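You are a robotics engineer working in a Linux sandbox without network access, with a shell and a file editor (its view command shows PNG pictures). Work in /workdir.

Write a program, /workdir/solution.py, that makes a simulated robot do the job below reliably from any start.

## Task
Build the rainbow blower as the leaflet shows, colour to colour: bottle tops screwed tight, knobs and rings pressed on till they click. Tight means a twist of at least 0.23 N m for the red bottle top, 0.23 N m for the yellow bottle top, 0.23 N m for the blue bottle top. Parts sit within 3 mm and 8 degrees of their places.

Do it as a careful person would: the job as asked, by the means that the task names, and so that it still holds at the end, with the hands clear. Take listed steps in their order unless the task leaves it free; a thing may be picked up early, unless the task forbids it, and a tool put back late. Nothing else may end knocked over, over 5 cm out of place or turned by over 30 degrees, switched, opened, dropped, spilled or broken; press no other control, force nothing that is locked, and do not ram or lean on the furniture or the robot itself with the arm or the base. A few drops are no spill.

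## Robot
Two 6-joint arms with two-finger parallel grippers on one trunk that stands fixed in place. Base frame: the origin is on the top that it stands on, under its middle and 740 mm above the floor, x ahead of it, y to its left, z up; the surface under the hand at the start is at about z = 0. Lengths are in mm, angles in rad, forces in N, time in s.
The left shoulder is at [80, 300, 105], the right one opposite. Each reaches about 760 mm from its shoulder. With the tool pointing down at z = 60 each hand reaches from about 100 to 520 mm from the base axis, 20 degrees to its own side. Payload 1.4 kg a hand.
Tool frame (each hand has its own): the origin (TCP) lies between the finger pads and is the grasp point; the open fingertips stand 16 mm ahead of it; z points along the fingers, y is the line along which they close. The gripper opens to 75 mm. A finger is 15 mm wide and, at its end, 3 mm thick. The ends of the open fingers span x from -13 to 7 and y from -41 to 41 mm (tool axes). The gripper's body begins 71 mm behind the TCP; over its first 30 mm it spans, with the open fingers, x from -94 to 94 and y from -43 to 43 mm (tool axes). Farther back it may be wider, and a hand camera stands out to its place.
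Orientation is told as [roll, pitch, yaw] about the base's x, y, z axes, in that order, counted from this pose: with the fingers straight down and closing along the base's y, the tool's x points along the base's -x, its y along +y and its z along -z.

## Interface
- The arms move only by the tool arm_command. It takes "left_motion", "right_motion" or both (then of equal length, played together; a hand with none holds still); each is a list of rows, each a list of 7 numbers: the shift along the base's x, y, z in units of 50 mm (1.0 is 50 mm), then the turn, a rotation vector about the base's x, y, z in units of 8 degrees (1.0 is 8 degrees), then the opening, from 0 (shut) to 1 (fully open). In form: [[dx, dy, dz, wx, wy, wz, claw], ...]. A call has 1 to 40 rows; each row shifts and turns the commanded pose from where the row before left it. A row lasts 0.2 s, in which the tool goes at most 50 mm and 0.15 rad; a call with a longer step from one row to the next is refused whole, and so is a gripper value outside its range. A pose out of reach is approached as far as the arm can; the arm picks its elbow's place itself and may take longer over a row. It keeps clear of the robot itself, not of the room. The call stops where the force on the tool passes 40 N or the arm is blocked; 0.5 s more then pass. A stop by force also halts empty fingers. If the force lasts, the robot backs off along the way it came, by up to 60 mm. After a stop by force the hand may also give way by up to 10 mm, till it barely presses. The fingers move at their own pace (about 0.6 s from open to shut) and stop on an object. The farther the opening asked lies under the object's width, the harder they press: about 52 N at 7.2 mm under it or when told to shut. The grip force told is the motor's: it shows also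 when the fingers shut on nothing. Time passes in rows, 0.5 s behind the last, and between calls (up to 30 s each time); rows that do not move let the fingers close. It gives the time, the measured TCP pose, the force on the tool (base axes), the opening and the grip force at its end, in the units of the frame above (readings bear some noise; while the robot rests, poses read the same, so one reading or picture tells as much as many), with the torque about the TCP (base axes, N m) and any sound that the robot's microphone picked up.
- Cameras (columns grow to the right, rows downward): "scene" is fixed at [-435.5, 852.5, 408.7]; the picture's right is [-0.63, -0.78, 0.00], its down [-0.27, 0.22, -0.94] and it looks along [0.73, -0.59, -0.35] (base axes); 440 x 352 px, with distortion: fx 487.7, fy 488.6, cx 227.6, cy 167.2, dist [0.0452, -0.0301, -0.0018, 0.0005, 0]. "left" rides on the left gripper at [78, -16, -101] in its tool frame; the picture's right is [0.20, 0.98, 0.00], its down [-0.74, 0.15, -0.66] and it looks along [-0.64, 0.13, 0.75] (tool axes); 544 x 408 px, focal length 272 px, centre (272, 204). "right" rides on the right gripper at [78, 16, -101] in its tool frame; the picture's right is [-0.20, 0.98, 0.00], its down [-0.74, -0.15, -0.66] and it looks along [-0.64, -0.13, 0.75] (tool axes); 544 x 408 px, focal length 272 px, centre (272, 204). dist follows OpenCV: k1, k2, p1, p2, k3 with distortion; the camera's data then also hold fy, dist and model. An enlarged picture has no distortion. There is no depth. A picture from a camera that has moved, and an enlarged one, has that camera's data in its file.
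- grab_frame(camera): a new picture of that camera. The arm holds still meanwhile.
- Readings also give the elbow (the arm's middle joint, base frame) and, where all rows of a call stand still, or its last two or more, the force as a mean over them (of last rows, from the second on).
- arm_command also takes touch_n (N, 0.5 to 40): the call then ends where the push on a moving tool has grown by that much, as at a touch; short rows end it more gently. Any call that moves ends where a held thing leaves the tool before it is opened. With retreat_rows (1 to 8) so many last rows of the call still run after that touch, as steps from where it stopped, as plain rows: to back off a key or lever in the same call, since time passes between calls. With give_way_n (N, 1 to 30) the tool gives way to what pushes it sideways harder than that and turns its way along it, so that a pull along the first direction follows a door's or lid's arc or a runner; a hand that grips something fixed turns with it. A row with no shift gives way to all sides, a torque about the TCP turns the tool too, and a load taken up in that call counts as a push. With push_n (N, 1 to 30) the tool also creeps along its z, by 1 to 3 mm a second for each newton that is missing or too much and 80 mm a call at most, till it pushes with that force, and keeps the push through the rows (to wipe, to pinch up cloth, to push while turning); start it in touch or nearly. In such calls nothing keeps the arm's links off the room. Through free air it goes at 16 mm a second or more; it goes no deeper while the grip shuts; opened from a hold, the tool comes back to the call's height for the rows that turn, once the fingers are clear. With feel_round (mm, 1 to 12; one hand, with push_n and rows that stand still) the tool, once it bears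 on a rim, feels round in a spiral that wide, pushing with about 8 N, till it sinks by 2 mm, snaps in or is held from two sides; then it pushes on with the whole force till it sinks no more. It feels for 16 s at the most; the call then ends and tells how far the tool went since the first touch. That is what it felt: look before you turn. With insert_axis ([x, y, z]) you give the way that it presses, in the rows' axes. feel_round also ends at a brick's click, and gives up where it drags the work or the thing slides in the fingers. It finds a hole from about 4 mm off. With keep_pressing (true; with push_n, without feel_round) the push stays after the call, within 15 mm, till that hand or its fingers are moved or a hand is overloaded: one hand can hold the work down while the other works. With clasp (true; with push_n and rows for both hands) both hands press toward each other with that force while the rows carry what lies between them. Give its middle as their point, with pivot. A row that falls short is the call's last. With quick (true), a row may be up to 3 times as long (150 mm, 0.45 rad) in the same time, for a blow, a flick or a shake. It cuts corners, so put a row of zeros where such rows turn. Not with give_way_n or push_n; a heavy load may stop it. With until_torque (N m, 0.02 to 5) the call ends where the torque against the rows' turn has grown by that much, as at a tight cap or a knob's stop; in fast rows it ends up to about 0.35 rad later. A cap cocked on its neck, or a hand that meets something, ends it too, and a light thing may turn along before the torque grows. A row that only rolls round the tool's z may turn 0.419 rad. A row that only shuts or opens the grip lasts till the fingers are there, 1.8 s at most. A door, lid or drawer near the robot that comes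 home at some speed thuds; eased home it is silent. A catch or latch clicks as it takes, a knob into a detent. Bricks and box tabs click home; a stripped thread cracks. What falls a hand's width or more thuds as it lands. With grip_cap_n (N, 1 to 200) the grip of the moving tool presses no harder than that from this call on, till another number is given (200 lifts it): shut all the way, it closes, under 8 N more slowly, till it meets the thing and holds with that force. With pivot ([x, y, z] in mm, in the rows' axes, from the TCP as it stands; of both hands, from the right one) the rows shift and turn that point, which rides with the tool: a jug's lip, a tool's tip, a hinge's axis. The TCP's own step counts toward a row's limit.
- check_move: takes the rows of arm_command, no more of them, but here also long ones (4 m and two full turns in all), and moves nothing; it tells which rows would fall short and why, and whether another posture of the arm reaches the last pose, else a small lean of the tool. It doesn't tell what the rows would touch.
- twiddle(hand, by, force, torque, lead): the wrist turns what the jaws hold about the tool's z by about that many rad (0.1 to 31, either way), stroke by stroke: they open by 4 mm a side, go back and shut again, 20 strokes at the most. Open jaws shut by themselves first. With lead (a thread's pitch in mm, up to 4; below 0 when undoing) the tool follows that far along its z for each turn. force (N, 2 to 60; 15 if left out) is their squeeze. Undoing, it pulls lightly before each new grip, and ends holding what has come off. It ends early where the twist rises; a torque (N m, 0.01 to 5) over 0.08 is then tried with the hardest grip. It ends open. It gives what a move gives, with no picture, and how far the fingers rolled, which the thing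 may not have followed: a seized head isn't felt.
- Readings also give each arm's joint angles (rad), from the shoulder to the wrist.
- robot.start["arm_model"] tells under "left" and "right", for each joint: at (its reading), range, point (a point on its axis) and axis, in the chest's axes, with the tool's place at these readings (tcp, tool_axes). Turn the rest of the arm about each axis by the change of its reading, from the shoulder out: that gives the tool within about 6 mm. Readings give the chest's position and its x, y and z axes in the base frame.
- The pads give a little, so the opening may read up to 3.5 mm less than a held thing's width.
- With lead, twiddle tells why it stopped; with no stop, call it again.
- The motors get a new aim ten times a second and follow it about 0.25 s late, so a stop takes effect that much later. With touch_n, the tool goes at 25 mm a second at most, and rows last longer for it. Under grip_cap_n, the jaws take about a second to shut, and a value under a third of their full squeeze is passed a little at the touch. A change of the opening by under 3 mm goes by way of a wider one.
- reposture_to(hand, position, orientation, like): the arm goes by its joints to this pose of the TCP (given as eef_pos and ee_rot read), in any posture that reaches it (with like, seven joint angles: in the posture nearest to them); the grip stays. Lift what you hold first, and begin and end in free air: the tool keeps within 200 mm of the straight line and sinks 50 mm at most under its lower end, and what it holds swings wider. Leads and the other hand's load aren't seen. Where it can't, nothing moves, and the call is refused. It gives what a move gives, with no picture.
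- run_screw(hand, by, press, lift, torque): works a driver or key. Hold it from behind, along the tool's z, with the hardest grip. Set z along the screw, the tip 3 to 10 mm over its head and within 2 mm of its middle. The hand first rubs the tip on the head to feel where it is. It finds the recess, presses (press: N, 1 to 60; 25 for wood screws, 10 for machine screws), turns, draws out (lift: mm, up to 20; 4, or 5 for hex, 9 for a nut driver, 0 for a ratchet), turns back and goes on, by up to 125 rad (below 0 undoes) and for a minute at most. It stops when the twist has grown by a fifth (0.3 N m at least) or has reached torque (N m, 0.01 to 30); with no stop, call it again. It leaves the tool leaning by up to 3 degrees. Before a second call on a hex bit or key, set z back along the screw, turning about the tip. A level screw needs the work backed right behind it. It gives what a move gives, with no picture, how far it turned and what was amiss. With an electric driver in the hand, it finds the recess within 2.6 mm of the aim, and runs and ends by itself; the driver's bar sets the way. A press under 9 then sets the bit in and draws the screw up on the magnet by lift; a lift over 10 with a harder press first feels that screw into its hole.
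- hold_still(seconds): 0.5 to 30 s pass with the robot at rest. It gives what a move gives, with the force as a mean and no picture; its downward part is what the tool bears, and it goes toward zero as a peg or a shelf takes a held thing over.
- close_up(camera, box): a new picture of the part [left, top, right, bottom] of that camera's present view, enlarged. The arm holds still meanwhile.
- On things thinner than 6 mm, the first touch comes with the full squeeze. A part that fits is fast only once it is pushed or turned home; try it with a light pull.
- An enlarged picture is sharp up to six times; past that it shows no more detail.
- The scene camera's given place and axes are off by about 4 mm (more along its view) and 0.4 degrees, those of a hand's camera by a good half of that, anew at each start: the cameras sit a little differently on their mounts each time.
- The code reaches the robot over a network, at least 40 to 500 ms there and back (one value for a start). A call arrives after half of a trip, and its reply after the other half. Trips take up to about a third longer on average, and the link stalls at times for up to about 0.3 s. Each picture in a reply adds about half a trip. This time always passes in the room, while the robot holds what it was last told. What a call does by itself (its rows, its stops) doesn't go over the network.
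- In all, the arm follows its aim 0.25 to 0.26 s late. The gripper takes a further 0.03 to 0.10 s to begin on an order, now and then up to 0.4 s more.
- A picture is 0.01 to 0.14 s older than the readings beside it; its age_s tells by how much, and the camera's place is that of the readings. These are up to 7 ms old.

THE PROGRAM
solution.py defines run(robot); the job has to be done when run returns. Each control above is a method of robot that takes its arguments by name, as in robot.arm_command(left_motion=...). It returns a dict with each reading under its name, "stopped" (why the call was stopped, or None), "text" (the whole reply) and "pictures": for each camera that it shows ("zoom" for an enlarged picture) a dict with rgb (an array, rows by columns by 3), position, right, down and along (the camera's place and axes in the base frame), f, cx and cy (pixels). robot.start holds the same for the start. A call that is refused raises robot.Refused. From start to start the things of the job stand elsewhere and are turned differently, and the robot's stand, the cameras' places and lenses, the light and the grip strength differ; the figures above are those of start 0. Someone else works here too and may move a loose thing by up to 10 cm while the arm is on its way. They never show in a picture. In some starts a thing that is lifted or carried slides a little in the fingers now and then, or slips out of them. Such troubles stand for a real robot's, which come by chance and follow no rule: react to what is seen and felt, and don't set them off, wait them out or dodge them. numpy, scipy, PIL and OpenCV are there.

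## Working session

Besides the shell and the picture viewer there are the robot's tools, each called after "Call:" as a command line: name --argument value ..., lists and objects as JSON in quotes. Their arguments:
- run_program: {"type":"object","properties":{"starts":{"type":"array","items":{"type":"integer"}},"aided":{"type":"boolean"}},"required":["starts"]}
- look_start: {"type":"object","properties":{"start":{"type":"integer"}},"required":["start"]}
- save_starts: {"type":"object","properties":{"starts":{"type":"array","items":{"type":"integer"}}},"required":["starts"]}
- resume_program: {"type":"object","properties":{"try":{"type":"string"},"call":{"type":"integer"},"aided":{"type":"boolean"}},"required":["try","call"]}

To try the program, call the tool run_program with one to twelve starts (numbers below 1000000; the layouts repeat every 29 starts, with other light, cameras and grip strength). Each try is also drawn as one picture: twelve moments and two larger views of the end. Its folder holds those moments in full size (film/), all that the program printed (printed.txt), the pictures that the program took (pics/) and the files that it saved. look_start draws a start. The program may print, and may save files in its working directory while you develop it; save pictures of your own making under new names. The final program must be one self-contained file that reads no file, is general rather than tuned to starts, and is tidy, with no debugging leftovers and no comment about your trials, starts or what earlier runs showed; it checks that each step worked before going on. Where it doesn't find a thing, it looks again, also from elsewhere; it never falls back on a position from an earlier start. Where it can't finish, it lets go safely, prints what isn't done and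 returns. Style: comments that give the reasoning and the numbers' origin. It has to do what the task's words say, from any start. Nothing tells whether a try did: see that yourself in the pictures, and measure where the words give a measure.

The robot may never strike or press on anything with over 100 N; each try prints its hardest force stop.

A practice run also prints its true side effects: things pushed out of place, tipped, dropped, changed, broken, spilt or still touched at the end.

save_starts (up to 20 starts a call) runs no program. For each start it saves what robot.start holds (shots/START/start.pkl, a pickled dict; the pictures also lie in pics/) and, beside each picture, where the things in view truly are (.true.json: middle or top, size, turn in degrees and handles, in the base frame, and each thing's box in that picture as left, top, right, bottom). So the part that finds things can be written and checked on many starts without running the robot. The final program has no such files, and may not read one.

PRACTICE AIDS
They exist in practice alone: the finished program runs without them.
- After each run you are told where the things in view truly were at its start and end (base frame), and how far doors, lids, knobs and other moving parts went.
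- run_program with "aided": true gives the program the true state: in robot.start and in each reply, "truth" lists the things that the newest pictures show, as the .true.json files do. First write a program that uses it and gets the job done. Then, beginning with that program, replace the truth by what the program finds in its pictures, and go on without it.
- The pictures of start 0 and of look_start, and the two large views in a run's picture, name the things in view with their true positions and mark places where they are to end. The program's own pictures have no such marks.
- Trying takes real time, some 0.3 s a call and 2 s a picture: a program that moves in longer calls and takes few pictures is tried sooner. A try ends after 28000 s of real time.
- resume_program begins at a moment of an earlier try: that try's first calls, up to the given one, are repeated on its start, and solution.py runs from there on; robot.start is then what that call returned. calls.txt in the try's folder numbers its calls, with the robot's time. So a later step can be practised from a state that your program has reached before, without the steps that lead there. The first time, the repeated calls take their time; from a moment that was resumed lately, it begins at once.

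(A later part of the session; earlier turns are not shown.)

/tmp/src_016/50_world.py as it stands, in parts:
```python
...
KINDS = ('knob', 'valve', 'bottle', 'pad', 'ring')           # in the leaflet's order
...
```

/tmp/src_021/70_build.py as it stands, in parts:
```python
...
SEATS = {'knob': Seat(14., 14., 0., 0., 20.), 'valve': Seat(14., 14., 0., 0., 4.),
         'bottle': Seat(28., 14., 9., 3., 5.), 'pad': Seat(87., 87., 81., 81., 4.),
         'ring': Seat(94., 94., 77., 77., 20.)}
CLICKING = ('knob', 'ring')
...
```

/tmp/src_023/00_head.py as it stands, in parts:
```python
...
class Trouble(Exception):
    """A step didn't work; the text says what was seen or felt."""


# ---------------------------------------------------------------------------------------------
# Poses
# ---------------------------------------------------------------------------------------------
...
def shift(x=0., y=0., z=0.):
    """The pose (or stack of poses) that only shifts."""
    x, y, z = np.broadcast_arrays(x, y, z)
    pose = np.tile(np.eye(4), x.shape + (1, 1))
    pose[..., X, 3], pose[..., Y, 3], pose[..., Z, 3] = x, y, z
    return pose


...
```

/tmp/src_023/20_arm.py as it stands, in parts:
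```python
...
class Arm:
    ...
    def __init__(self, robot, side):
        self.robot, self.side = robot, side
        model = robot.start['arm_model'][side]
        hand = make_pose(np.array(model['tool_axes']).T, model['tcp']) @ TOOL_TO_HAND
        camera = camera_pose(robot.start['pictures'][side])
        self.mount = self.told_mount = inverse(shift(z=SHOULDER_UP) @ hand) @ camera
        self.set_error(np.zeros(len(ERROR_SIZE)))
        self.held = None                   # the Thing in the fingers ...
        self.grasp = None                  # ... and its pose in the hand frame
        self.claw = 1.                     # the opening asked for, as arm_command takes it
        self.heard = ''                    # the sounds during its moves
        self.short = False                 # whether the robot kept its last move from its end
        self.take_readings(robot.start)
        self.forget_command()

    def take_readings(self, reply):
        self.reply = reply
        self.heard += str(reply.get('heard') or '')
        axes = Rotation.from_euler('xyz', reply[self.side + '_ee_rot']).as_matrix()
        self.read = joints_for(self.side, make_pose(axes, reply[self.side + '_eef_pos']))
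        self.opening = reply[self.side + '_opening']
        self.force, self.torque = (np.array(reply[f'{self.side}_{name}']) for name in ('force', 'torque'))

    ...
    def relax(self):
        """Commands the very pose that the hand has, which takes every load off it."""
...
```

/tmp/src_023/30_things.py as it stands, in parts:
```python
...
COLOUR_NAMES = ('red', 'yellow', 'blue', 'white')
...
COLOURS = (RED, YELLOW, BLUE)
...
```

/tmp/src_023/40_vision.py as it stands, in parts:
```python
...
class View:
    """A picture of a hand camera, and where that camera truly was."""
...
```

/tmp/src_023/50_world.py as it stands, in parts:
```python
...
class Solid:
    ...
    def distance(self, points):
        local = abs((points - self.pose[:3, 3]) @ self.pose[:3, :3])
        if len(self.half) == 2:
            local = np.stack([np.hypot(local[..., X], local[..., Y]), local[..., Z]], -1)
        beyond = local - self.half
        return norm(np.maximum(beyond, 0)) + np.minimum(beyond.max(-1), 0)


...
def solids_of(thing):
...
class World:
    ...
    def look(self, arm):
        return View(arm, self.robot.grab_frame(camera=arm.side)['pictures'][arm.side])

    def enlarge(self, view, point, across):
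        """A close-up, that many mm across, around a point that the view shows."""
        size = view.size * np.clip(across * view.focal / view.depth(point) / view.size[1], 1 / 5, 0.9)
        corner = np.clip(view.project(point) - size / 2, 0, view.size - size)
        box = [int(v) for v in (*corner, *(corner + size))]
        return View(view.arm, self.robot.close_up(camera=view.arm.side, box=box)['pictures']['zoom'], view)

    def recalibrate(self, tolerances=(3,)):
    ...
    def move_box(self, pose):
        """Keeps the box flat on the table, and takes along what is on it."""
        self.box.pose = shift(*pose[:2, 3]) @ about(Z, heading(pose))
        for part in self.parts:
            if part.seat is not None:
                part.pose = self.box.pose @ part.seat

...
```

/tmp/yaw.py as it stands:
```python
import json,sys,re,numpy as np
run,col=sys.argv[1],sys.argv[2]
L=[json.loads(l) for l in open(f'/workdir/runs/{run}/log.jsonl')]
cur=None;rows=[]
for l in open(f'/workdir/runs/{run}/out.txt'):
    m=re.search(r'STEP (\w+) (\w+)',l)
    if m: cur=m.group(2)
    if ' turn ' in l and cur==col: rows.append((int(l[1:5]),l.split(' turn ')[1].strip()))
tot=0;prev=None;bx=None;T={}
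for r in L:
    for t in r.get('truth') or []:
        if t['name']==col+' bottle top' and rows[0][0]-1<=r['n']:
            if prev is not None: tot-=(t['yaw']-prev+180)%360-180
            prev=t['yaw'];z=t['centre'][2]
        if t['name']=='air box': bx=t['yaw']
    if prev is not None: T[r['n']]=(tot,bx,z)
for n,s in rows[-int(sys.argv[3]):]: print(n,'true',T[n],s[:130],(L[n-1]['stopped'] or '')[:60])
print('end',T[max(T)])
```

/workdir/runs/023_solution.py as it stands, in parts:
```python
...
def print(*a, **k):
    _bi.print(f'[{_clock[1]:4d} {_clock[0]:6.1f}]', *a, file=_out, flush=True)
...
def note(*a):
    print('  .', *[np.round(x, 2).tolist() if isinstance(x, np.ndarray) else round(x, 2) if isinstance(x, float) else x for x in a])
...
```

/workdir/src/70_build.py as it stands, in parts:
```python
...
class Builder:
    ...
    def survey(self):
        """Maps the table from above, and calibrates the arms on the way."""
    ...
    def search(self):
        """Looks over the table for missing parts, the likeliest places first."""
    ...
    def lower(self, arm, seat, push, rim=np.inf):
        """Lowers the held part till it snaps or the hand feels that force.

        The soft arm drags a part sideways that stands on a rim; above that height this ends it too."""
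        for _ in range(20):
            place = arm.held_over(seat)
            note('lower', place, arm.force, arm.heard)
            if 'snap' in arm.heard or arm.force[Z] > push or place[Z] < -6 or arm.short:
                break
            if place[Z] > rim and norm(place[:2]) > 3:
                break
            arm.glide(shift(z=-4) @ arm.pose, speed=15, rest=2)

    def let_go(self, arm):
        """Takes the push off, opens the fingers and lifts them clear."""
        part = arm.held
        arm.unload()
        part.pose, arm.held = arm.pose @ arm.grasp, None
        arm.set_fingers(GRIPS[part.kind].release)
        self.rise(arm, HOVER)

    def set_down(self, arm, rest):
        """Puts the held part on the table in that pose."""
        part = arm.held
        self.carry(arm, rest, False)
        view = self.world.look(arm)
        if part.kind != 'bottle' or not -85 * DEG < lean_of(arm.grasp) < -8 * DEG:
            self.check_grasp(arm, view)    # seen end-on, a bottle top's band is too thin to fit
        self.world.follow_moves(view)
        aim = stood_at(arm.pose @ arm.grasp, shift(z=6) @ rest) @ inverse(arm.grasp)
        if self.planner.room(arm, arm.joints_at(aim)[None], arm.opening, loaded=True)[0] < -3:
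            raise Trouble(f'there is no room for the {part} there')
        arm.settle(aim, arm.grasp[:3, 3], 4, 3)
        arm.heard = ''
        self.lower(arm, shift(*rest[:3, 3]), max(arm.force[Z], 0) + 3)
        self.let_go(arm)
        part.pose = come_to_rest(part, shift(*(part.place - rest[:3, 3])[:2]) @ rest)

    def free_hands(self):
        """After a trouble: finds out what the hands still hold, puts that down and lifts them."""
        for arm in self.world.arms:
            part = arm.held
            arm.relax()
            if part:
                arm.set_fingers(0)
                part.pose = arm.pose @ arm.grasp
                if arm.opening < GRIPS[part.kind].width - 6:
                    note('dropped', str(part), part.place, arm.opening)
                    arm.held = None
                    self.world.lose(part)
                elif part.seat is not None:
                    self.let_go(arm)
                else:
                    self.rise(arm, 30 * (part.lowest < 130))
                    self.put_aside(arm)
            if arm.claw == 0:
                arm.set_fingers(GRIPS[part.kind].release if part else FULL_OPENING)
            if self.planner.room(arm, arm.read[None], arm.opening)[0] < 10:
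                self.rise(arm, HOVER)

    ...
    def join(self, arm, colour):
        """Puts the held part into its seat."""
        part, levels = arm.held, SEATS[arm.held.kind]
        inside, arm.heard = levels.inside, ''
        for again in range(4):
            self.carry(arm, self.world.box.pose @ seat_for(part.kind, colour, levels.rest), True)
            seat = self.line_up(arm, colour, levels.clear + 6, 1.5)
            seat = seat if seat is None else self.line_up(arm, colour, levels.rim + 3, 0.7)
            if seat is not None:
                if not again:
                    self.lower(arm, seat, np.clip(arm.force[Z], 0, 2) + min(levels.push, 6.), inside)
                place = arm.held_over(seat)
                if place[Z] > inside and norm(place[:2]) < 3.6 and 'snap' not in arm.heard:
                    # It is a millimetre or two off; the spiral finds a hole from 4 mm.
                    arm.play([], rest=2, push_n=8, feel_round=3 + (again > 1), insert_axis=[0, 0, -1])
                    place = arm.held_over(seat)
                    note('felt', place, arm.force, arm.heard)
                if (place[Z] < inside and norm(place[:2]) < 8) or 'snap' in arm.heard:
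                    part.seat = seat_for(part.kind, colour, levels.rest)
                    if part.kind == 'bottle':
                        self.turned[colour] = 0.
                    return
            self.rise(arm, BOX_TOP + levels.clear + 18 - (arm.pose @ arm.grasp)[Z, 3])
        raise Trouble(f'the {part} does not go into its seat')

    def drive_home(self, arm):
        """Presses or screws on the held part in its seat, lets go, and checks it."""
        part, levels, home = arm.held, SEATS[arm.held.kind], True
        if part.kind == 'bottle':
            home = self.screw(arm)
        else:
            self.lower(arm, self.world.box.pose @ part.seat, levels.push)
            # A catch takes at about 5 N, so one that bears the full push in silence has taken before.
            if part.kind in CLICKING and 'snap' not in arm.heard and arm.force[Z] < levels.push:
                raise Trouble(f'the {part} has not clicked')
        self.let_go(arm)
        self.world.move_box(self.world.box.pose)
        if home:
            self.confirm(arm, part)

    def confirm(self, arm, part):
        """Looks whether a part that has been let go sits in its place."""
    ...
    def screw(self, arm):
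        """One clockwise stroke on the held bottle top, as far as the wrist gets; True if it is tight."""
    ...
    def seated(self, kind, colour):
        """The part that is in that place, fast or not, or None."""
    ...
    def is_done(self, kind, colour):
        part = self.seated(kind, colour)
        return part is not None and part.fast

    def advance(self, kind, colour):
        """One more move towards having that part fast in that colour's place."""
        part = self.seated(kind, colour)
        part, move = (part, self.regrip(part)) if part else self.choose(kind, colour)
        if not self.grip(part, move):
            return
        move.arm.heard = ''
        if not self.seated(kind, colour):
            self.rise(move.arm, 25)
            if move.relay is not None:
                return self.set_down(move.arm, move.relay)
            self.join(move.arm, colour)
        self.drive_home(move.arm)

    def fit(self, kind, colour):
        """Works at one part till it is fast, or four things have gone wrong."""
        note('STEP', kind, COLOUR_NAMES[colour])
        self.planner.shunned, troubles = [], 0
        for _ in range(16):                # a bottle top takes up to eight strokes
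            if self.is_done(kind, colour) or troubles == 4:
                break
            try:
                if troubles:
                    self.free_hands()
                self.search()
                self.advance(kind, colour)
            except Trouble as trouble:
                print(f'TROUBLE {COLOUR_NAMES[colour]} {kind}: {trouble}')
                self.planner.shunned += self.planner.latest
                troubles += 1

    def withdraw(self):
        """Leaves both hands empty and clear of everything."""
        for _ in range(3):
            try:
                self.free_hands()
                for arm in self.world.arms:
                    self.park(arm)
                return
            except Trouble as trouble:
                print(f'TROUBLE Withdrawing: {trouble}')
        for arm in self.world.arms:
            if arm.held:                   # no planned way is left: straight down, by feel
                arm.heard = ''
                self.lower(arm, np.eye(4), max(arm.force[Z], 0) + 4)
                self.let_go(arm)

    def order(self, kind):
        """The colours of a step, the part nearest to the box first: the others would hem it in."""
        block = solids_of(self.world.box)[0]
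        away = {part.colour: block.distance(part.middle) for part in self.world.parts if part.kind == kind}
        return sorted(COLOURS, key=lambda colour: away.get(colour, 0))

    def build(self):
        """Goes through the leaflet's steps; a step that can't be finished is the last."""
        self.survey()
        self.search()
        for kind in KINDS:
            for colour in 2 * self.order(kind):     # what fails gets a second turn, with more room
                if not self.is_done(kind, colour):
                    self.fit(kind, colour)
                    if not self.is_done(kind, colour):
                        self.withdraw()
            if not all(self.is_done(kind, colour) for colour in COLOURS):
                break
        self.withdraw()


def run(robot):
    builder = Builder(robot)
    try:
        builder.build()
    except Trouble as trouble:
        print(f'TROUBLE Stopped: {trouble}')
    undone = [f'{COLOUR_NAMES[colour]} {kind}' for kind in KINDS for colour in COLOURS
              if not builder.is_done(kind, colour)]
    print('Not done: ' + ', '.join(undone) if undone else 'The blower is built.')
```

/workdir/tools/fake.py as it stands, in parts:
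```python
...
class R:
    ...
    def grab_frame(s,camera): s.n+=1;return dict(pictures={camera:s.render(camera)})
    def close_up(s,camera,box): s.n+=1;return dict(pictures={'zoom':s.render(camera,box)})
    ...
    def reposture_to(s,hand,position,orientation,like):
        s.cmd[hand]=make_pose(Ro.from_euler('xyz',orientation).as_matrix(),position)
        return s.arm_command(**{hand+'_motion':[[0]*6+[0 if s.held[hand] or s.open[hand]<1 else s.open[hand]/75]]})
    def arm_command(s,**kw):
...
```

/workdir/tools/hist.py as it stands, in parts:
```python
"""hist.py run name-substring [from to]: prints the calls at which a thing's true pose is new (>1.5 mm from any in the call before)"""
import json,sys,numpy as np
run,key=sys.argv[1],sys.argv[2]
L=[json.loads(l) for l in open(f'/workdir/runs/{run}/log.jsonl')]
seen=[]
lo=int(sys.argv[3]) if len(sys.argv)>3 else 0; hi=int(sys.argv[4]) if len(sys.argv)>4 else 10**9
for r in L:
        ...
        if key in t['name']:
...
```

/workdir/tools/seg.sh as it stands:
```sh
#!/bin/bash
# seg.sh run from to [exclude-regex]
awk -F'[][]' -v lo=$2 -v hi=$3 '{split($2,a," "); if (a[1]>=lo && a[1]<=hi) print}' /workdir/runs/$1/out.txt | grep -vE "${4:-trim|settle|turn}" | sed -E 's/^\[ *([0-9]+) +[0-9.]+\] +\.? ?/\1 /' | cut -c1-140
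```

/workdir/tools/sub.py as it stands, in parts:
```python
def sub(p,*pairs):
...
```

```bash
cd /workdir && python3 - <<'E'
import json,glob
for run in sorted(glob.glob('runs/0*_start*')):
    try:
        for l in open(run+'/log.jsonl'):
            if '"heard"' in l:
                r=json.loads(l)
                if r.get('heard') and r['heard']!='snap': print(run,r['n'],r['call'],r['heard'])
    except FileNotFoundError: pass
E
python3 tools/hist.py 023_start5 "yellow clamp" | tail -8;  python3 tools/hist.py 023_start5 "yellow terry" | tail -3
```

```text
runs/021_start6 184 arm_command pop
runs/021_start8 157 arm_command pop
runs/023_start5 745 reposture_to pop
732 yellow clamp ring [348.0, -122.0, 142.0] yaw -99.0 tilt 0
735 yellow clamp ring [346.0, -123.0, 141.0] yaw -99.0 tilt 1
739 yellow clamp ring [349.0, -122.0, 139.0] yaw -99.0 tilt 0
740 yellow clamp ring [349.0, -122.0, 136.0] yaw -99.0 tilt 0
742 yellow clamp ring [349.0, -121.0, 134.0] yaw -99.0 tilt 1
743 yellow clamp ring [349.0, -121.0, 132.0] yaw -99.0 tilt 6
744 yellow clamp ring [348.0, -122.0, 120.0] yaw -99.0 tilt 3
746 yellow clamp ring [348.0, -122.0, 118.0] yaw -99.0 tilt 0
680 yellow terry pad [347.0, -121.0, 126.0] yaw 174.0 tilt 1
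681 yellow terry pad [347.0, -121.0, 124.0] yaw 174.0 tilt 1
683 yellow terry pad [347.0, -122.0, 119.0] yaw 174.0 tilt 0
```

```bash
cd /workdir && tools/seg.sh 023_start5 736 752 xx; python3 - <<'E'
import json
L=[json.loads(l) for l in open('runs/023_start5/log.jsonl')]
for r in L[741:752]:
    t=[t for t in r.get('truth') or [] if t['name']=='yellow clamp ring']
    s='right'
    print(r['n'],r['call'],r.get('heard'),r.get(s+'_eef_pos'),r.get(s+'_force'),r.get(s+'_opening'),t and (t[0]['centre'],t[0]['tilt'],t[0]['foot_top_z']),(r.get('stopped') or '')[:150])
t=[t for r in L for t in r.get('truth') or [] if 'clamp ring' in t['name']][-6:]
print([(x['name'],x['centre'],x['foot_top_z']) for x in t])
E
tools/seg.sh 021_start6 178 196 "trim|settle|box"; python3 tools/hist.py 021_start6 knob 170 200;
```

```text
736 trim [-0.41, -0.65]
737 trim [-0.41, -0.65]
738 lower [-0.07, -0.02, 96.2] [-0.9, -1.5, -1.4] 
739 lower [-0.47, 1.53, 95.02] [0.3, 0.9, 0.1] 
740 lower [-0.33, 1.93, 91.92] [-0.2, 1.2, 1.6] 
741 lower [-1.17, 1.81, 92.1] [1.7, 0.4, 4.8] 
742 lower [-1.42, 1.88, 91.43] [1.9, 1.1, 5.6] 
743 lower [-2.29, 2.75, 88.39] [0.9, 0.1, 5.5] 
744 relax  [0.0, -0.7, -2.7] and): it sank and bears again, or is held fro
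745 felt [-1.78, 1.39, 75.33] [0.7, 0.2, 0.2] snappop
745 lower [-2.07, 2.1, 0.22] [0.7, 0.2, 0.2] snappop
748 box 0.78 319 [-0.5, -0.23, 1.89, -0.19, 0.45, 0.16]
749 sight yellow clamp ring 0.93 109 [1.47, 0.61, 0.16, -0.06, -0.23, 0.0]
749 confirm [-0.33, 0.59, -1.71] 0.7
749 STEP ring blue
749 choose 11.42 left 15 [242.12, 320.49, -0.0] [[0.0, 0.0, 1.0], [180.0, -44.0, 0.0]]
742 arm_command None [345.0, -126.7, 143.2] [1.9, 1.1, 5.6] 58.9 ([349.0, -121.0, 134.0], 1, [123.0, 146.0]) 
743 arm_command None [345.8, -126.1, 140.1] [0.9, 0.1, 5.5] 58.9 ([349.0, -121.0, 132.0], 6, [117.0, 147.0]) 
744 arm_command snap [343.8, -126.6, 128.2] [0.0, -0.7, -2.7] 58.9 ([348.0, -122.0, 120.0], 3, [107.0, 132.0]) stopped in row 2 (right hand): it sank and bears again, or is held from two sides; the commanded pose is now the measured one
745 reposture_to pop [343.9, -126.8, 128.2] [0.7, 0.2, 0.2] 58.9 ([348.0, -122.0, 120.0], 3, [107.0, 132.0]) 
746 arm_command None [344.0, -126.9, 128.2] [0.5, -0.1, -0.2] 74.0 ([348.0, -122.0, 118.0], 0, [108.0, 129.0]) 
747 arm_command None [345.3, -126.4, 163.1] [-2.5, -1.2, -1.8] 74.0 ([348.0, -122.0, 118.0], 0, [108.0, 129.0]) 
748 grab_frame None None None None ([348.0, -122.0, 118.0], 0, [108.0, 129.0]) 
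749 close_up None None None None ([348.0, -122.0, 118.0], 0, [108.0, 129.0]) 
750 arm_command None [237.8, -300.4, 164.5] [1.5, 1.2, 2.0] 74.0 ([348.0, -122.0, 118.0], 0, [108.0, 129.0]) 
751 arm_command None [238.0, -300.5, 164.5] [0.8, 0.2, 0.3] 74.0 ([348.0, -122.0, 118.0], 0, [108.0, 129.0]) 
752 grab_frame None None None None ([348.0, -122.0, 118.0], 0, [108.0, 129.0]) 
[('red clamp ring', [359.0, -28.0, 119.0], [109.0, 130.0]), ('yellow clamp ring', [348.0, -122.0, 118.0], [108.0, 129.0]), ('blue clamp ring', [336.0, -216.0, 119.0], [109.0, 130.0]), ('red clamp ring', [359.0, -28.0, 119.0], [109.0, 130.0]), ('yellow clamp ring', [348.0, -122.0, 118.0], [108.0, 129.0]), ('blue clamp ring', [336.0, -216.0, 119.0], [109.0, 130.0])]
178 TROUBLE red knob: the left hand is held up short of its aim
183 sight red knob 0.66 63 [2.24, 0.78, -0.89, 4.88, -4.75, -1.94]
183 sight red knob 0.24 27 [4.42, -0.14, -3.11, -0.17, -7.42, 2.96]
183 sight red knob 0.33 39 [-1.63, 2.41, -0.16, 2.85, 10.75, -6.22]
183 sight red knob 0.06 7 [-2.71, 0.52, -3.41, -0.55, 0.12, 0.38]
183 sight red knob 0.17 20 [2.43, 2.32, 0.67, -0.53, -1.06, 0.85]
183 sight red knob 0.26 32 [3.22, 0.36, -3.23, -2.41, -7.9, 4.63]
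183 sight red knob 0.35 34 [-2.33, 1.89, 0.53, 3.21, 9.89, -6.25]
183 sight red knob 0.29 31 [4.43, 1.7, 0.1, -0.07, -12.66, 5.18]
183 sight red knob 0.12 14 [1.84, 3.15, 2.33, 2.17, 10.77, -5.58]
183 sight red knob 0.1 9 [7.1, -1.93, -1.68, -4.75, -20.57, 11.17]
183 sight red knob 0.46 43 [-3.38, 3.72, 4.53, 7.1, 19.02, -13.39]
183 sight red knob 0.06 8 [-6.28, -1.22, -6.26, -0.34, -0.6, 0.51]
183 sight red knob 0.0 0 [4.69, 2.23, 6.08, 0.0, 0.0, 0.0]
183 sight red knob 0.14 15 [3.19, -1.68, -3.98, -4.28, -20.74, 11.01]
183 sight red knob 0.13 14 [-5.49, 2.94, 1.44, 4.89, 20.36, -11.3]
183 sight red knob 0.25 23 [6.7, -0.02, 0.49, -5.26, -20.82, 11.54]
183 sight red knob 0.32 30 [-2.78, 4.47, 5.39, 5.13, 23.97, -12.79]
183 sight red knob 0.13 18 [-3.56, -2.93, -8.91, -2.92, -11.14, 6.31]
183 sight red knob 0.0 0 [-6.77, -0.16, -4.79, 2.43, 10.3, -5.65]
183 sight red knob 0.0 0 [7.26, 1.02, 4.94, -2.36, -10.34, 5.61]
183 sight red knob 0.0 0 [2.51, 3.61, 7.71, 2.36, 10.34, -5.61]
183 sight red knob 0.15 20 [-0.37, -3.34, -9.09, -3.99, -21.63, 11.28]
183 sight red knob 0.0 0 [-8.35, 1.09, -2.9, 4.68, 20.75, -11.18]
183 sight red knob 0.0 0 [9.46, -0.61, 4.01, -4.65, -20.79, 11.22]
183 sight red knob 0.0 0 [0.8, 5.11, 9.76, 4.73, 20.69, -11.22]
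189 lower [1.48, -1.84, 8.65] [0.3, 0.0, 1.4] 
190 lower [2.26, -3.67, 4.49] [0.1, -0.2, 1.0] 
191 lower [1.27, -4.71, 0.45] [0.4, 0.4, 1.3] 
192 lower [1.91, -5.83, -3.3] [0.2, 0.7, 2.4] 
193 lower [1.82, -6.13, -3.5] [-1.5, 0.7, 5.4] 
196 choose 4.64 left 8 [182.26, 41.7, 0.0] None
181 red tap knob [313.0, -61.0, 46.0] yaw 64.0 tilt 31
181 yellow tap knob [318.0, -84.0, 42.0] yaw -159.0 tilt 0
181 blue tap knob [350.0, -174.0, 42.0] yaw -113.0 tilt 0
184 red tap knob [201.0, -19.0, 14.0] yaw 57.0 tilt 23
185 red tap knob [142.0, 80.0, 13.0] yaw 56.0 tilt 17
186 red tap knob [157.0, 92.0, 12.0] yaw 57.0 tilt 12
187 red tap knob [186.0, 73.0, 44.0] yaw 58.0 tilt 20
188 red tap knob [189.0, 47.0, 37.0] yaw 56.0 tilt 23
189 red tap knob [185.0, 49.0, 25.0] yaw 57.0 tilt 22
190 red tap knob [186.0, 48.0, 21.0] yaw 57.0 tilt 22
190 yellow tap knob [318.0, -84.0, 42.0] yaw -142.0 tilt 0
190 blue tap knob [350.0, -174.0, 42.0] yaw -113.0 tilt 0
191 red tap knob [185.0, 46.0, 17.0] yaw 56.0 tilt 22
192 red tap knob [186.0, 45.0, 14.0] yaw 57.0 tilt 22
195 red tap knob [187.0, 43.0, 10.0] yaw 57.0 tilt 0
197 red tap knob [188.0, 31.0, 10.0] yaw 52.0 tilt 0
200 red tap knob [193.0, 27.0, 10.0] yaw 51.0 tilt 0
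```

```bash
cd /workdir && cat > solution.py <<'E'
import numpy as np
def run(robot):
    def show(tag, r):
        t = [t for t in r.get('truth') or [] if t['name'] == 'yellow clamp ring']
        print(tag, r.get('heard'), r['right_eef_pos'], r['right_force'], r['right_torque'], r['right_opening'], t and (t[0]['centre'], t[0]['tilt']), (r['stopped'] or '')[:40])
        return r
    def mv(dz, claw, tag, **k):
        return show(tag, robot.arm_command(right_motion=[[0, 0, dz / 50, 0, 0, 0, claw]] + [[0] * 6 + [claw]] * 2, **k))
    mv(0, 0, 'rest')
    for i in range(7):
        r = mv(-4, 0, 'press')
        if r.get('heard') or r['right_force'][2] > 18: break
    mv(0, 0, 'rest')
    show('relax', robot.reposture_to(hand='right', position=r['right_eef_pos'], orientation=r['right_ee_rot'], like=r['right_joint angles']))
    mv(0, 0.99, 'open'); mv(0, 0.99, 'open')
    mv(0, 0, 'shut'); mv(0, 0, 'shut')
    for i in range(7):
        r = mv(-4, 0, 'press2')
        if r.get('heard') or r['right_force'][2] > 18: break
    show('relax', robot.reposture_to(hand='right', position=r['right_eef_pos'], orientation=r['right_ee_rot'], like=r['right_joint angles']))
    for i in range(7):
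        r = mv(3, 0, 'pull')
        if r.get('heard'): break
E
```

```text
(no output)
```

Call:
resume_program --try "023_start5" --call 745 --aided true

```text
start 5: the program ran to its end; ended at 1055 s after 19 calls; force stops 0; side effects: rb ring1 is still touched; picture: runs/024_start5/film.png
truly, at the start (base frame, mm): air box middle [324.0, -128.0, 23.0], turned -96.0 degrees; check valve middle [374.0, 217.0, 14.0], turned 173.0 degrees; red terry pad middle [197.0, -278.0, 7.0], turned 178.0 degrees; check valve middle [303.0, 188.0, 14.0], turned 4.0 degrees; yellow terry pad middle [512.0, -299.0, 7.0], turned 144.0 degrees; check valve middle [522.0, 171.0, 14.0], turned -121.0 degrees; red tap knob middle [293.0, -502.0, 10.0], turned -129.0 degrees; red bottle top middle [522.0, -78.0, 42.0], turned 125.0 degrees; yellow tap knob middle [280.0, -383.0, 10.0], turned 93.0 degrees; yellow bottle top middle [515.0, -198.0, 42.0], turned 99.0 degrees; yellow clamp ring middle [228.0, 174.0, 11.0], turned -56.0 degrees; blue tap knob middle [458.0, -448.0, 10.0], turned -137.0 degrees; blue bottle top middle [417.0, 79.0, 42.0], turned 10.0 degrees; blue clamp ring middle [242.0, 320.0, 11.0], turned 159.0 degrees; bottle top holder middle [445.0, -100.0, 11.0], turned -90.0 degrees; leaflet middle [691.0, -20.0, 133.0], turned -90.0 degrees
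truly, at the end (base frame, mm): air box middle [324.0, -129.0, 23.0], turned -97.0 degrees; check valve middle [358.0, -27.0, 46.0], turned 136.0 degrees; red terry pad middle [358.0, -28.0, 119.0], turned -114.0 degrees; check valve middle [337.0, -216.0, 46.0], turned -50.0 degrees; yellow terry pad middle [347.0, -122.0, 119.0], turned 175.0 degrees; check valve middle [347.0, -121.0, 46.0], turned -165.0 degrees; blue terry pad middle [336.0, -216.0, 119.0], turned 106.0 degrees; red tap knob middle [300.0, -21.0, 42.0], turned -47.0 degrees; red bottle top middle [359.0, -28.0, 77.0], turned -167.0 degrees; red clamp ring middle [359.0, -28.0, 119.0], turned -95.0 degrees; yellow tap knob middle [289.0, -115.0, 42.0], turned 153.0 degrees; yellow bottle top middle [347.0, -122.0, 77.0], turned 179.0 degrees; yellow clamp ring middle [348.0, -122.0, 124.0], turned -98.0 degrees; blue tap knob middle [277.0, -209.0, 42.0], turned -91.0 degrees; blue bottle top middle [336.0, -216.0, 77.0], turned 40.0 degrees; blue clamp ring middle [242.0, 320.0, 11.0], turned 159.0 degrees
rest None [343.7, -126.7, 128.2] [-0.2, -0.4, 0.6] [0.03, -0.02, 0.05] 58.8 ([348.0, -122.0, 120.0], 3) 
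press snap [343.7, -127.1, 127.8] [0.8, 0.7, 3.7] [0.0, -0.13, -0.02] 58.8 ([348.0, -122.0, 119.0], 2) 
rest None [343.7, -127.1, 127.8] [1.3, -0.2, 2.9] [-0.13, -0.11, -0.03] 58.8 ([348.0, -122.0, 119.0], 2) 
relax None [344.0, -127.4, 128.0] [-0.1, 0.6, 0.1] [-0.16, -0.24, -0.05] 58.8 ([348.0, -122.0, 119.0], 2) 
open None [343.9, -127.3, 128.0] [0.0, 0.2, -0.4] [0.0, -0.02, 0.01] 74.1 ([347.0, -122.0, 119.0], 0) 
open None [343.9, -127.3, 128.0] [-0.1, 0.1, -0.7] [0.02, -0.03, 0.0] 74.1 ([347.0, -122.0, 119.0], 0) 
shut None [343.9, -127.2, 128.0] [-0.2, 0.7, -0.4] [-0.03, -0.01, 0.0] 58.9 ([347.0, -122.0, 119.0], 0) 
shut None [343.9, -127.2, 128.0] [-1.2, 1.0, 0.2] [-0.04, -0.02, 0.01] 58.9 ([347.0, -122.0, 119.0], 0) 
press2 None [343.9, -127.1, 127.8] [1.4, 1.0, 5.1] [-0.08, 0.05, -0.01] 58.9 ([347.0, -122.0, 119.0], 0) 
press2 None [343.7, -126.8, 127.7] [1.5, 0.6, 7.5] [-0.13, 0.17, 0.0] 58.9 ([347.0, -122.0, 119.0], 0) 
press2 None [344.0, -127.3, 127.5] [1.0, 0.1, 7.8] [-0.1, 0.09, -0.04] 58.9 ([347.0, -122.0, 119.0], 0) 
press2 None [344.0, -127.4, 127.3] [0.5, -0.5, 8.9] [-0.04, 0.1, -0.02] 58.9 ([347.0, -122.0, 119.0], 0) 
press2 None [343.5, -126.7, 126.8] [-0.1, -0.8, 10.8] [0.0, 0.11, -0.02] 58.9 ([347.0, -122.0, 119.0], 0) 
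press2 None [343.8, -127.0, 126.5] [-1.9, -0.5, 13.0] [-0.01, 0.13, -0.02] 58.9 ([347.0, -122.0, 119.0], 0) 
press2 None [343.7, -126.7, 126.4] [-2.5, -3.0, 14.5] [0.04, 0.14, -0.04] 58.9 ([347.0, -122.0, 119.0], 0) 
relax None [343.6, -126.9, 127.0] [-0.5, -0.2, 0.0] [0.02, 0.09, -0.05] 58.9 ([347.0, -122.0, 119.0], 0) 
pull None [343.5, -126.8, 127.1] [-1.3, -0.6, -2.4] [0.1, 0.02, -0.01] 58.9 ([347.0, -122.0, 119.0], 0) 
pull None [343.6, -127.1, 127.2] [-1.5, 0.3, -5.2] [0.07, -0.08, 0.0] 58.9 ([347.0, -122.0, 119.0], 0) 
pull pop [344.0, -126.6, 132.2] [-0.5, -0.7, -1.2] [0.05, -0.04, -0.02] 58.9 ([348.0, -122.0, 124.0], 0)
```

```bash
cd /workdir && cat > /tmp/e.py <<'E'
exec(open('/workdir/tools/sub.py').read())
sub('src/20_arm.py',
'''        self.heard = ''                    # the sounds during its moves
''','''        self.clicked = False               # the catch of the part in hand has taken, and still holds
        self.popped = False                # some other catch has let go
''',
'''    def take_readings(self, reply):
        self.reply = reply
        self.heard += str(reply.get('heard') or '')
''','''    def listen(self, reply):
        """A catch snaps as it takes, and pops when it is pulled with 6 N or so."""
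        heard = str(reply.get('heard'))
        self.clicked |= 'snap' in heard
        if 'pop' in heard:
            self.popped |= not self.clicked
            self.clicked = False
        return reply

    def take_readings(self, reply):
        self.reply = self.listen(reply)
''')
sub('src/50_world.py',
'''        return View(arm, self.robot.grab_frame(camera=arm.side)['pictures'][arm.side])
''','''        return View(arm, arm.listen(self.robot.grab_frame(camera=arm.side))['pictures'][arm.side])
''',
'''        return View(view.arm, self.robot.close_up(camera=view.arm.side, box=box)['pictures']['zoom'], view)
''','''        reply = view.arm.listen(self.robot.close_up(camera=view.arm.side, box=box))
        return View(view.arm, reply['pictures']['zoom'], view)
''')
sub('src/70_build.py',
'''note('lower', place, arm.force, arm.heard)
            if 'snap' in arm.heard or''','''note('lower', place, arm.force, arm.clicked)
            if arm.clicked or''',
'''        arm.heard = ''
        self.lower(arm, shift(*rest[:3, 3])''','''        self.lower(arm, shift(*rest[:3, 3])''',
'''            arm.relax()
            if part:
''','''            arm.relax()
            arm.clicked = False
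            if part:
''',
'''        inside, arm.heard = levels.inside, ''
''','''        inside = levels.inside
''',
'''and 'snap' not in arm.heard:
                    # It is''','''and not arm.clicked:
                    # It is''',
'''note('felt', place, arm.force, arm.heard)''','''note('felt', place, arm.force, arm.clicked)''',
'''< 8) or 'snap' in arm.heard:''','''< 8) or arm.clicked:''',
'''    def drive_home(self, arm):
        """Presses or screws on the held part in its seat, lets go, and checks it."""
        part, levels, home = arm.held, SEATS[arm.held.kind], True
        if part.kind == 'bottle':
            home = self.screw(arm)
        else:
            self.lower(arm, self.world.box.pose @ part.seat, levels.push)
            # A catch takes at about 5 N, so one that bears the full push in silence has taken before.
            if part.kind in CLICKING and 'snap' not in arm.heard and arm.force[Z] < levels.push:
                raise Trouble(f'the {part} has not clicked')
        self.let_go(arm)
        self.world.move_box(self.world.box.pose)
        if home:
            self.confirm(arm, part)
''','''    def drive_home(self, arm, regripped):
        """Presses or screws on the held part in its seat, lets go, and checks it."""
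        part, levels = arm.held, SEATS[arm.held.kind]
        if part.kind == 'bottle':
            home = self.screw(arm)
        else:
            self.lower(arm, self.world.box.pose @ part.seat, levels.push)
            # A catch takes at about 5 N. If a part that was seen sitting level in its seat bears
            # the full push in silence, its catch has taken before.
            home = part.kind not in CLICKING or (regripped and not arm.clicked and arm.force[Z] > levels.push)
        self.let_go(arm)
        self.world.move_box(self.world.box.pose)
        home, arm.clicked = home or arm.clicked, False
        if home:
            self.confirm(arm, part)
        elif part.kind in CLICKING:
            raise Trouble(f'the {part} has not clicked, or has come loose again')
''',
'''        move.arm.heard = ''
        if not self.seated(kind, colour):
''','''        regripped = self.seated(kind, colour) is part
        if not regripped:
''',
'''        self.drive_home(move.arm)
''','''        self.drive_home(move.arm, regripped)
''',
'''                arm.heard = ''
                self.lower(arm, np.eye(4)''','''                self.lower(arm, np.eye(4)''',
'''    def order(self, kind):
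        """The colours of a step, the part nearest to the box first: the others would hem it in."""
        block = solids_of(self.world.box)[0]
        away = {part.colour: block.distance(part.middle) for part in self.world.parts if part.kind == kind}
        return sorted(COLOURS, key=lambda colour: away.get(colour, 0))

    def build(self):
        """Goes through the leaflet's steps; a step that can't be finished is the last."""
        self.survey()
        self.search()
        for kind in KINDS:
            for colour in 2 * self.order(kind):     # what fails gets a second turn, with more room
                if not self.is_done(kind, colour):
                    self.fit(kind, colour)
                    if not self.is_done(kind, colour):
                        self.withdraw()
            if not all(self.is_done(kind, colour) for colour in COLOURS):
                break
        self.withdraw()
''','''    def undone(self):
        """Kind and colour of every place that is still to be done, in the leaflet's order."""
        for arm in self.world.arms:
            if arm.popped:                 # the sound doesn't tell which catch it was: press each again
                arm.popped = False
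                for part in self.world.parts:
                    part.fast &= part.kind not in CLICKING
        return [(kind, colour) for kind in KINDS for colour in COLOURS if not self.is_done(kind, colour)]

    def build(self):
        """Goes through the leaflet's steps; a step that can't be finished is the last."""
        self.survey()
        self.search()
        failures = Counter()
        for _ in range(40):
            undone = self.undone()
            if not undone:
                break
            # Within a step the part nearest to the box goes first, as the others would hem it in.
            # What fails gets a second turn after them.
            block = solids_of(self.world.box)[0]
            away = {(part.kind, part.colour): block.distance(part.middle) for part in self.world.parts}
            job = min((job for job in undone if job[0] == undone[0][0]),
                      key=lambda job: (failures[job], away.get(job, 0)))
            if failures[job] == 2:
                break
            self.fit(*job)
            if not self.is_done(*job):
                failures[job] += 1
                self.withdraw()
''',
'''        print(f'TROUBLE Stopped: {trouble}')
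    undone = [f'{COLOUR_NAMES[colour]} {kind}' for kind in KINDS for colour in COLOURS
              if not builder.is_done(kind, colour)]
''','''        print(f'TROUBLE Stopped: {trouble}')
    builder.withdraw()
    undone = [f'{COLOUR_NAMES[colour]} {kind}' for kind, colour in builder.undone()]
''')
E
python3 /tmp/e.py && grep -n "heard" src/*.py; for r in 023_start10 023_start16 023_start8; do for c in red yellow blue; do python3 /tmp/yaw.py $r $c 1 | cut -c1-32 | tr '\n' ' '; echo; done; done
```

```text
src/20_arm.py:42:        heard = str(reply.get('heard'))
src/20_arm.py:43:        self.clicked |= 'snap' in heard
src/20_arm.py:44:        if 'pop' in heard:
333 true (734.0, 141.0, 77.0) 73 end (734.0, 140.0, 77.0) 
433 true (734.0, 141.0, 77.0) 73 end (734.0, 140.0, 77.0) 
534 true (734.0, 140.0, 77.0) 73 end (734.0, 140.0, 77.0) 
364 true (734.0, -88.0, 77.0) 73 end (734.0, -88.0, 77.0) 
574 true (734.0, -88.0, 77.0) 72 end (734.0, -88.0, 77.0) 
472 true (734.0, -88.0, 77.0) 73 end (733.0, -88.0, 77.0) 
484 true (733.0, -90.0, 77.0) 73 end (733.0, -91.0, 77.0) 
356 true (733.0, -90.0, 77.0) 73 end (733.0, -91.0, 77.0) 
611 true (732.0, -91.0, 77.0) 73 end (732.0, -91.0, 77.0) 
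```

```bash
cd /workdir && cat > /tmp/e.py <<'E'
exec(open('/workdir/tools/sub.py').read())
sub('src/00_head.py',
'''    """A step didn't work; the text says what was seen or felt."""
''','''    """A step didn't work; the text says what was seen or felt."""


SETBACKS = (Trouble, ValueError)           # numpy raises the latter if a fit has no solution
''')
sub('src/70_build.py',
'''            except Trouble as trouble:
                print(f'TROUBLE {COLOUR''','''            except SETBACKS as trouble:
                print(f'TROUBLE {COLOUR''',
'''            except Trouble as trouble:
                print(f'TROUBLE Withdrawing''','''            except SETBACKS as trouble:
                print(f'TROUBLE Withdrawing''',
'''                self.lower(arm, np.eye(4), max(arm.force[Z], 0) + 4)
                self.let_go(arm)
''','''                with suppress(*SETBACKS):
                    self.lower(arm, np.eye(4), max(arm.force[Z], 0) + 4)
                with suppress(*SETBACKS):
                    self.let_go(arm)
''',
'''        self.survey()
        self.search()
''','''        self.survey()
        with suppress(*SETBACKS):          # each step searches again for what is still missing
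            self.search()
''',
'''    except Trouble as trouble:
        print(f'TROUBLE Stopped''','''    except SETBACKS as trouble:
        print(f'TROUBLE Stopped''')
E
python3 /tmp/e.py && tools/mk.sh && sed -n 70,120p tools/fake.py; (timeout 560 python3 tools/fake.py 15 > /tmp/f1.txt 2>&1 &  timeout 560 python3 tools/fake.py 4 0.05 0.03 1 > /tmp/f2.txt 2>&1; wait); grep -h "TROUBLE\|built\|Not done\|tight\|Error\|FAKE [^i]" /tmp/f1.txt /tmp/f2.txt | cut -c1-130
```

```text
2252 solution.py
                if norm(row[:3])>.3 and t.lowest>25 and t.on is None and rng.random()<DROP:
                    for _ in range(99):
                        pl=np.r_[t.place[:2]+rng.normal(0,35,2),0];b=abs(apply(inverse(BOX.pose),pl)-BOX_MIDDLE)
                        if (b[0]>185 or b[1]>110) and all(norm((u.middle-pl)[:2])>80 for u in T if u is not t and u is not BOX): break
                    t.pose=t.lying({'bottle':90,'valve':rng.choice([0,104]),'knob':rng.choice([0,90])}.get(t.kind,0)*DEG,rng.uniform(0,6.3),pl);print('FAKE drop',t,t.place.round(),round(tilt(t.pose)/DEG))
                    s.held[k]=None;s.open[k]=0;stop=f'stopped in row 1 ({k} hand): the held thing left the tool';s.hand[k]=s.cmd[k]=h;break
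            s.hand[k]=h
        if s.n>60 and len(rows)>8 and rng.random()<MOVE:
            t=min((u for u in T if u.on is None and u not in s.held.values() and (u.kind!='box' or rng.random()<.5)),key=lambda u:norm(u.place-s.hand[k][:3,3]))
            for _ in range(99):
                m=shift(*rng.uniform(-70,70,2));c=(m@t.pose)[:3,3];B=m@BOX.pose if t is BOX else BOX.pose;free=[u for u in T if u.kind!='box' and u.on is None]
                if all((abs(apply(inverse(B),c if u is t else u.place)-BOX_MIDDLE)[:2]>[165,90]).any() for u in free) and (t is BOX or all(norm((u.place-c)[:2])>70 for u in free if u is not t)) and 100<c[0]<540:
                    for u in [t]+[u for u in T if t is BOX and u.on]: u.pose=m@u.pose
                    print('FAKE move',t,m[:2,3].round());break
        r=dict(stopped=stop,heard=heard,text='')
        for k in FOOT: r.update({k+'_eef_pos':s.hand[k][:3,3].tolist(),k+'_ee_rot':Ro.from_matrix(s.hand[k][:3,:3]).as_euler('xyz').tolist(),k+'_opening':s.open[k],k+'_joint angles':[0]*7,k+'_force':[*s.side,s.F[k]],k+'_torque':[0,0,s.Tq[k]]})
        return r
r=R();print([f'{t} {t.place.round()}' for t in T]);t0=time.time();_n=note
def note(*a):
    if a[0] not in('peek','trim','settle','lower','turn','sight','box','off','gripped','map','mount'): _n(r.n,round(time.time()-t0),*a)
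import os
if os.environ.get('FROM'):
    _survey=Builder.survey
    def survey(b):
        _survey(b);b.search()
        for kind in KINDS[:int(os.environ['FROM'])]:
            for c in COLOURS:
                for L_,own in((b.world.parts,1),(T,0)):
                    p=[p for p in L_ if p.kind==kind and p.colour in(c,WHITE) and p.seat is None][0];p.seat=seat_for(kind,c,SEATS[kind].home);p.fast=True
                    p.pose=(b.world.box if own else BOX).pose@p.seat;p.on=(kind=='knob',c)
    Builder.survey=survey
if os.environ.get('DBG'):
    _sb=World.sight_box;_s=World.sight;VV=[]
    def sb(w,view,*a,**k):
        p=_sb(w,view,*a,**k);h=r.hand[view.arm.side]@inverse(view.hand_pose)
        if p is not None and view.arm.held: c=view.arm.held.colour%3;print('   seat err',(inverse(BOX.pose@seat_for('pad',c,87))@h@p@seat_for('pad',c,87))[:3,3].round(1),(gap(BOX.pose,h@p)[3:]/DEG).round(1));VV.append(draw(view,[w.box.at(p)]+[t for t in w.things[1:] if t.fast]))
        return p
    def si(w,view,part,*a):
        p=_s(w,view,part,*a);h=r.hand[view.arm.side]@inverse(view.hand_pose);t=r.held[view.arm.side]
        if p is not None and t: print('   part err',(BOX.pose[:3,:3].T@gap(t.pose,h@p)[:3]).round(1),round(tilt(inverse(t.pose)@h@p)/DEG,1))
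        return p
    World.sight_box=sb;World.sight=si
run(r)
if os.environ.get('DBG'): mont(VV[:6],'view/a.png',3,1)
print(r.n,time.time()-t0)
The red bottle top is tight: 0.50 N m after 729 degrees.
The yellow bottle top is tight: 0.50 N m after 729 degrees.
The blue bottle top is tight: 0.52 N m after 729 degrees.
TROUBLE yellow pad: the yellow terry pad is not seen in its place
TROUBLE yellow pad: it has not been found
TROUBLE yellow pad: it has not been found
TROUBLE yellow pad: it has not been found
TROUBLE yellow pad: it has not been found
TROUBLE yellow pad: it has not been found
TROUBLE yellow pad: it has not been found
TROUBLE yellow pad: it has not been found
Not done: yellow pad, red ring, yellow ring, blue ring
FAKE drop blue knob [ 427. -107.   12.] 90
TROUBLE blue knob: the right arm stopped in row 1 (right hand): the held thing left the tool
FAKE drop blue knob [180. -66.   0.] 0
TROUBLE blue knob: the right arm stopped in row 1 (right hand): the held thing left the tool
FAKE drop blue knob [196. -84.   0.] 0
TROUBLE blue knob: the right arm stopped in row 1 (right hand): the held thing left the tool
FAKE drop check valve [278. 253.  14.] 104
TROUBLE red valve: the left arm stopped in row 1 (left hand): the held thing left the tool
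FAKE drop check valve [332. 454.   0.] 0
TROUBLE red valve: the left arm stopped in row 1 (left hand): the held thing left the tool
FAKE drop check valve [441. 402.  14.] 104
TROUBLE red valve: the left arm stopped in row 1 (left hand): the held thing left the tool
TROUBLE yellow valve: the check valve is not where it was
TROUBLE yellow valve: the check valve is not where it was
TROUBLE yellow valve: the check valve is not where it was
FAKE drop check valve [376. 124.   0.] 0
TROUBLE yellow valve: the left arm stopped in row 1 (left hand): the held thing left the tool
FAKE move check valve [-56.  34.]
FAKE drop check valve [322. 140.   0.] 0
FAKE move check valve [-40. -12.]
TROUBLE blue valve: the right arm stopped in row 1 (right hand): the held thing left the tool
FAKE drop check valve [263. 174.   0.] 0
TROUBLE blue valve: the right arm stopped in row 1 (right hand): the held thing left the tool
FAKE drop check valve [355.   7.   0.] 0
TROUBLE blue valve: the left arm stopped in row 1 (left hand): the held thing left the tool
TROUBLE blue valve: the check valve is not where it was
TROUBLE yellow valve: the check valve is not where it was
FAKE move air box [-69.  -9.]
TROUBLE yellow valve: the air box was not where it had been
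FAKE drop check valve [225. -14.  14.] 104
TROUBLE yellow valve: the left arm stopped in row 1 (left hand): the held thing left the tool
TROUBLE blue valve: it has not been found
TROUBLE blue valve: it has not been found
TROUBLE blue valve: it has not been found
TROUBLE blue valve: it has not been found
Not done: blue valve, red bottle, yellow bottle, blue bottle, red pad, yellow pad, blue pad, red ring, yellow ring, blue ring
```

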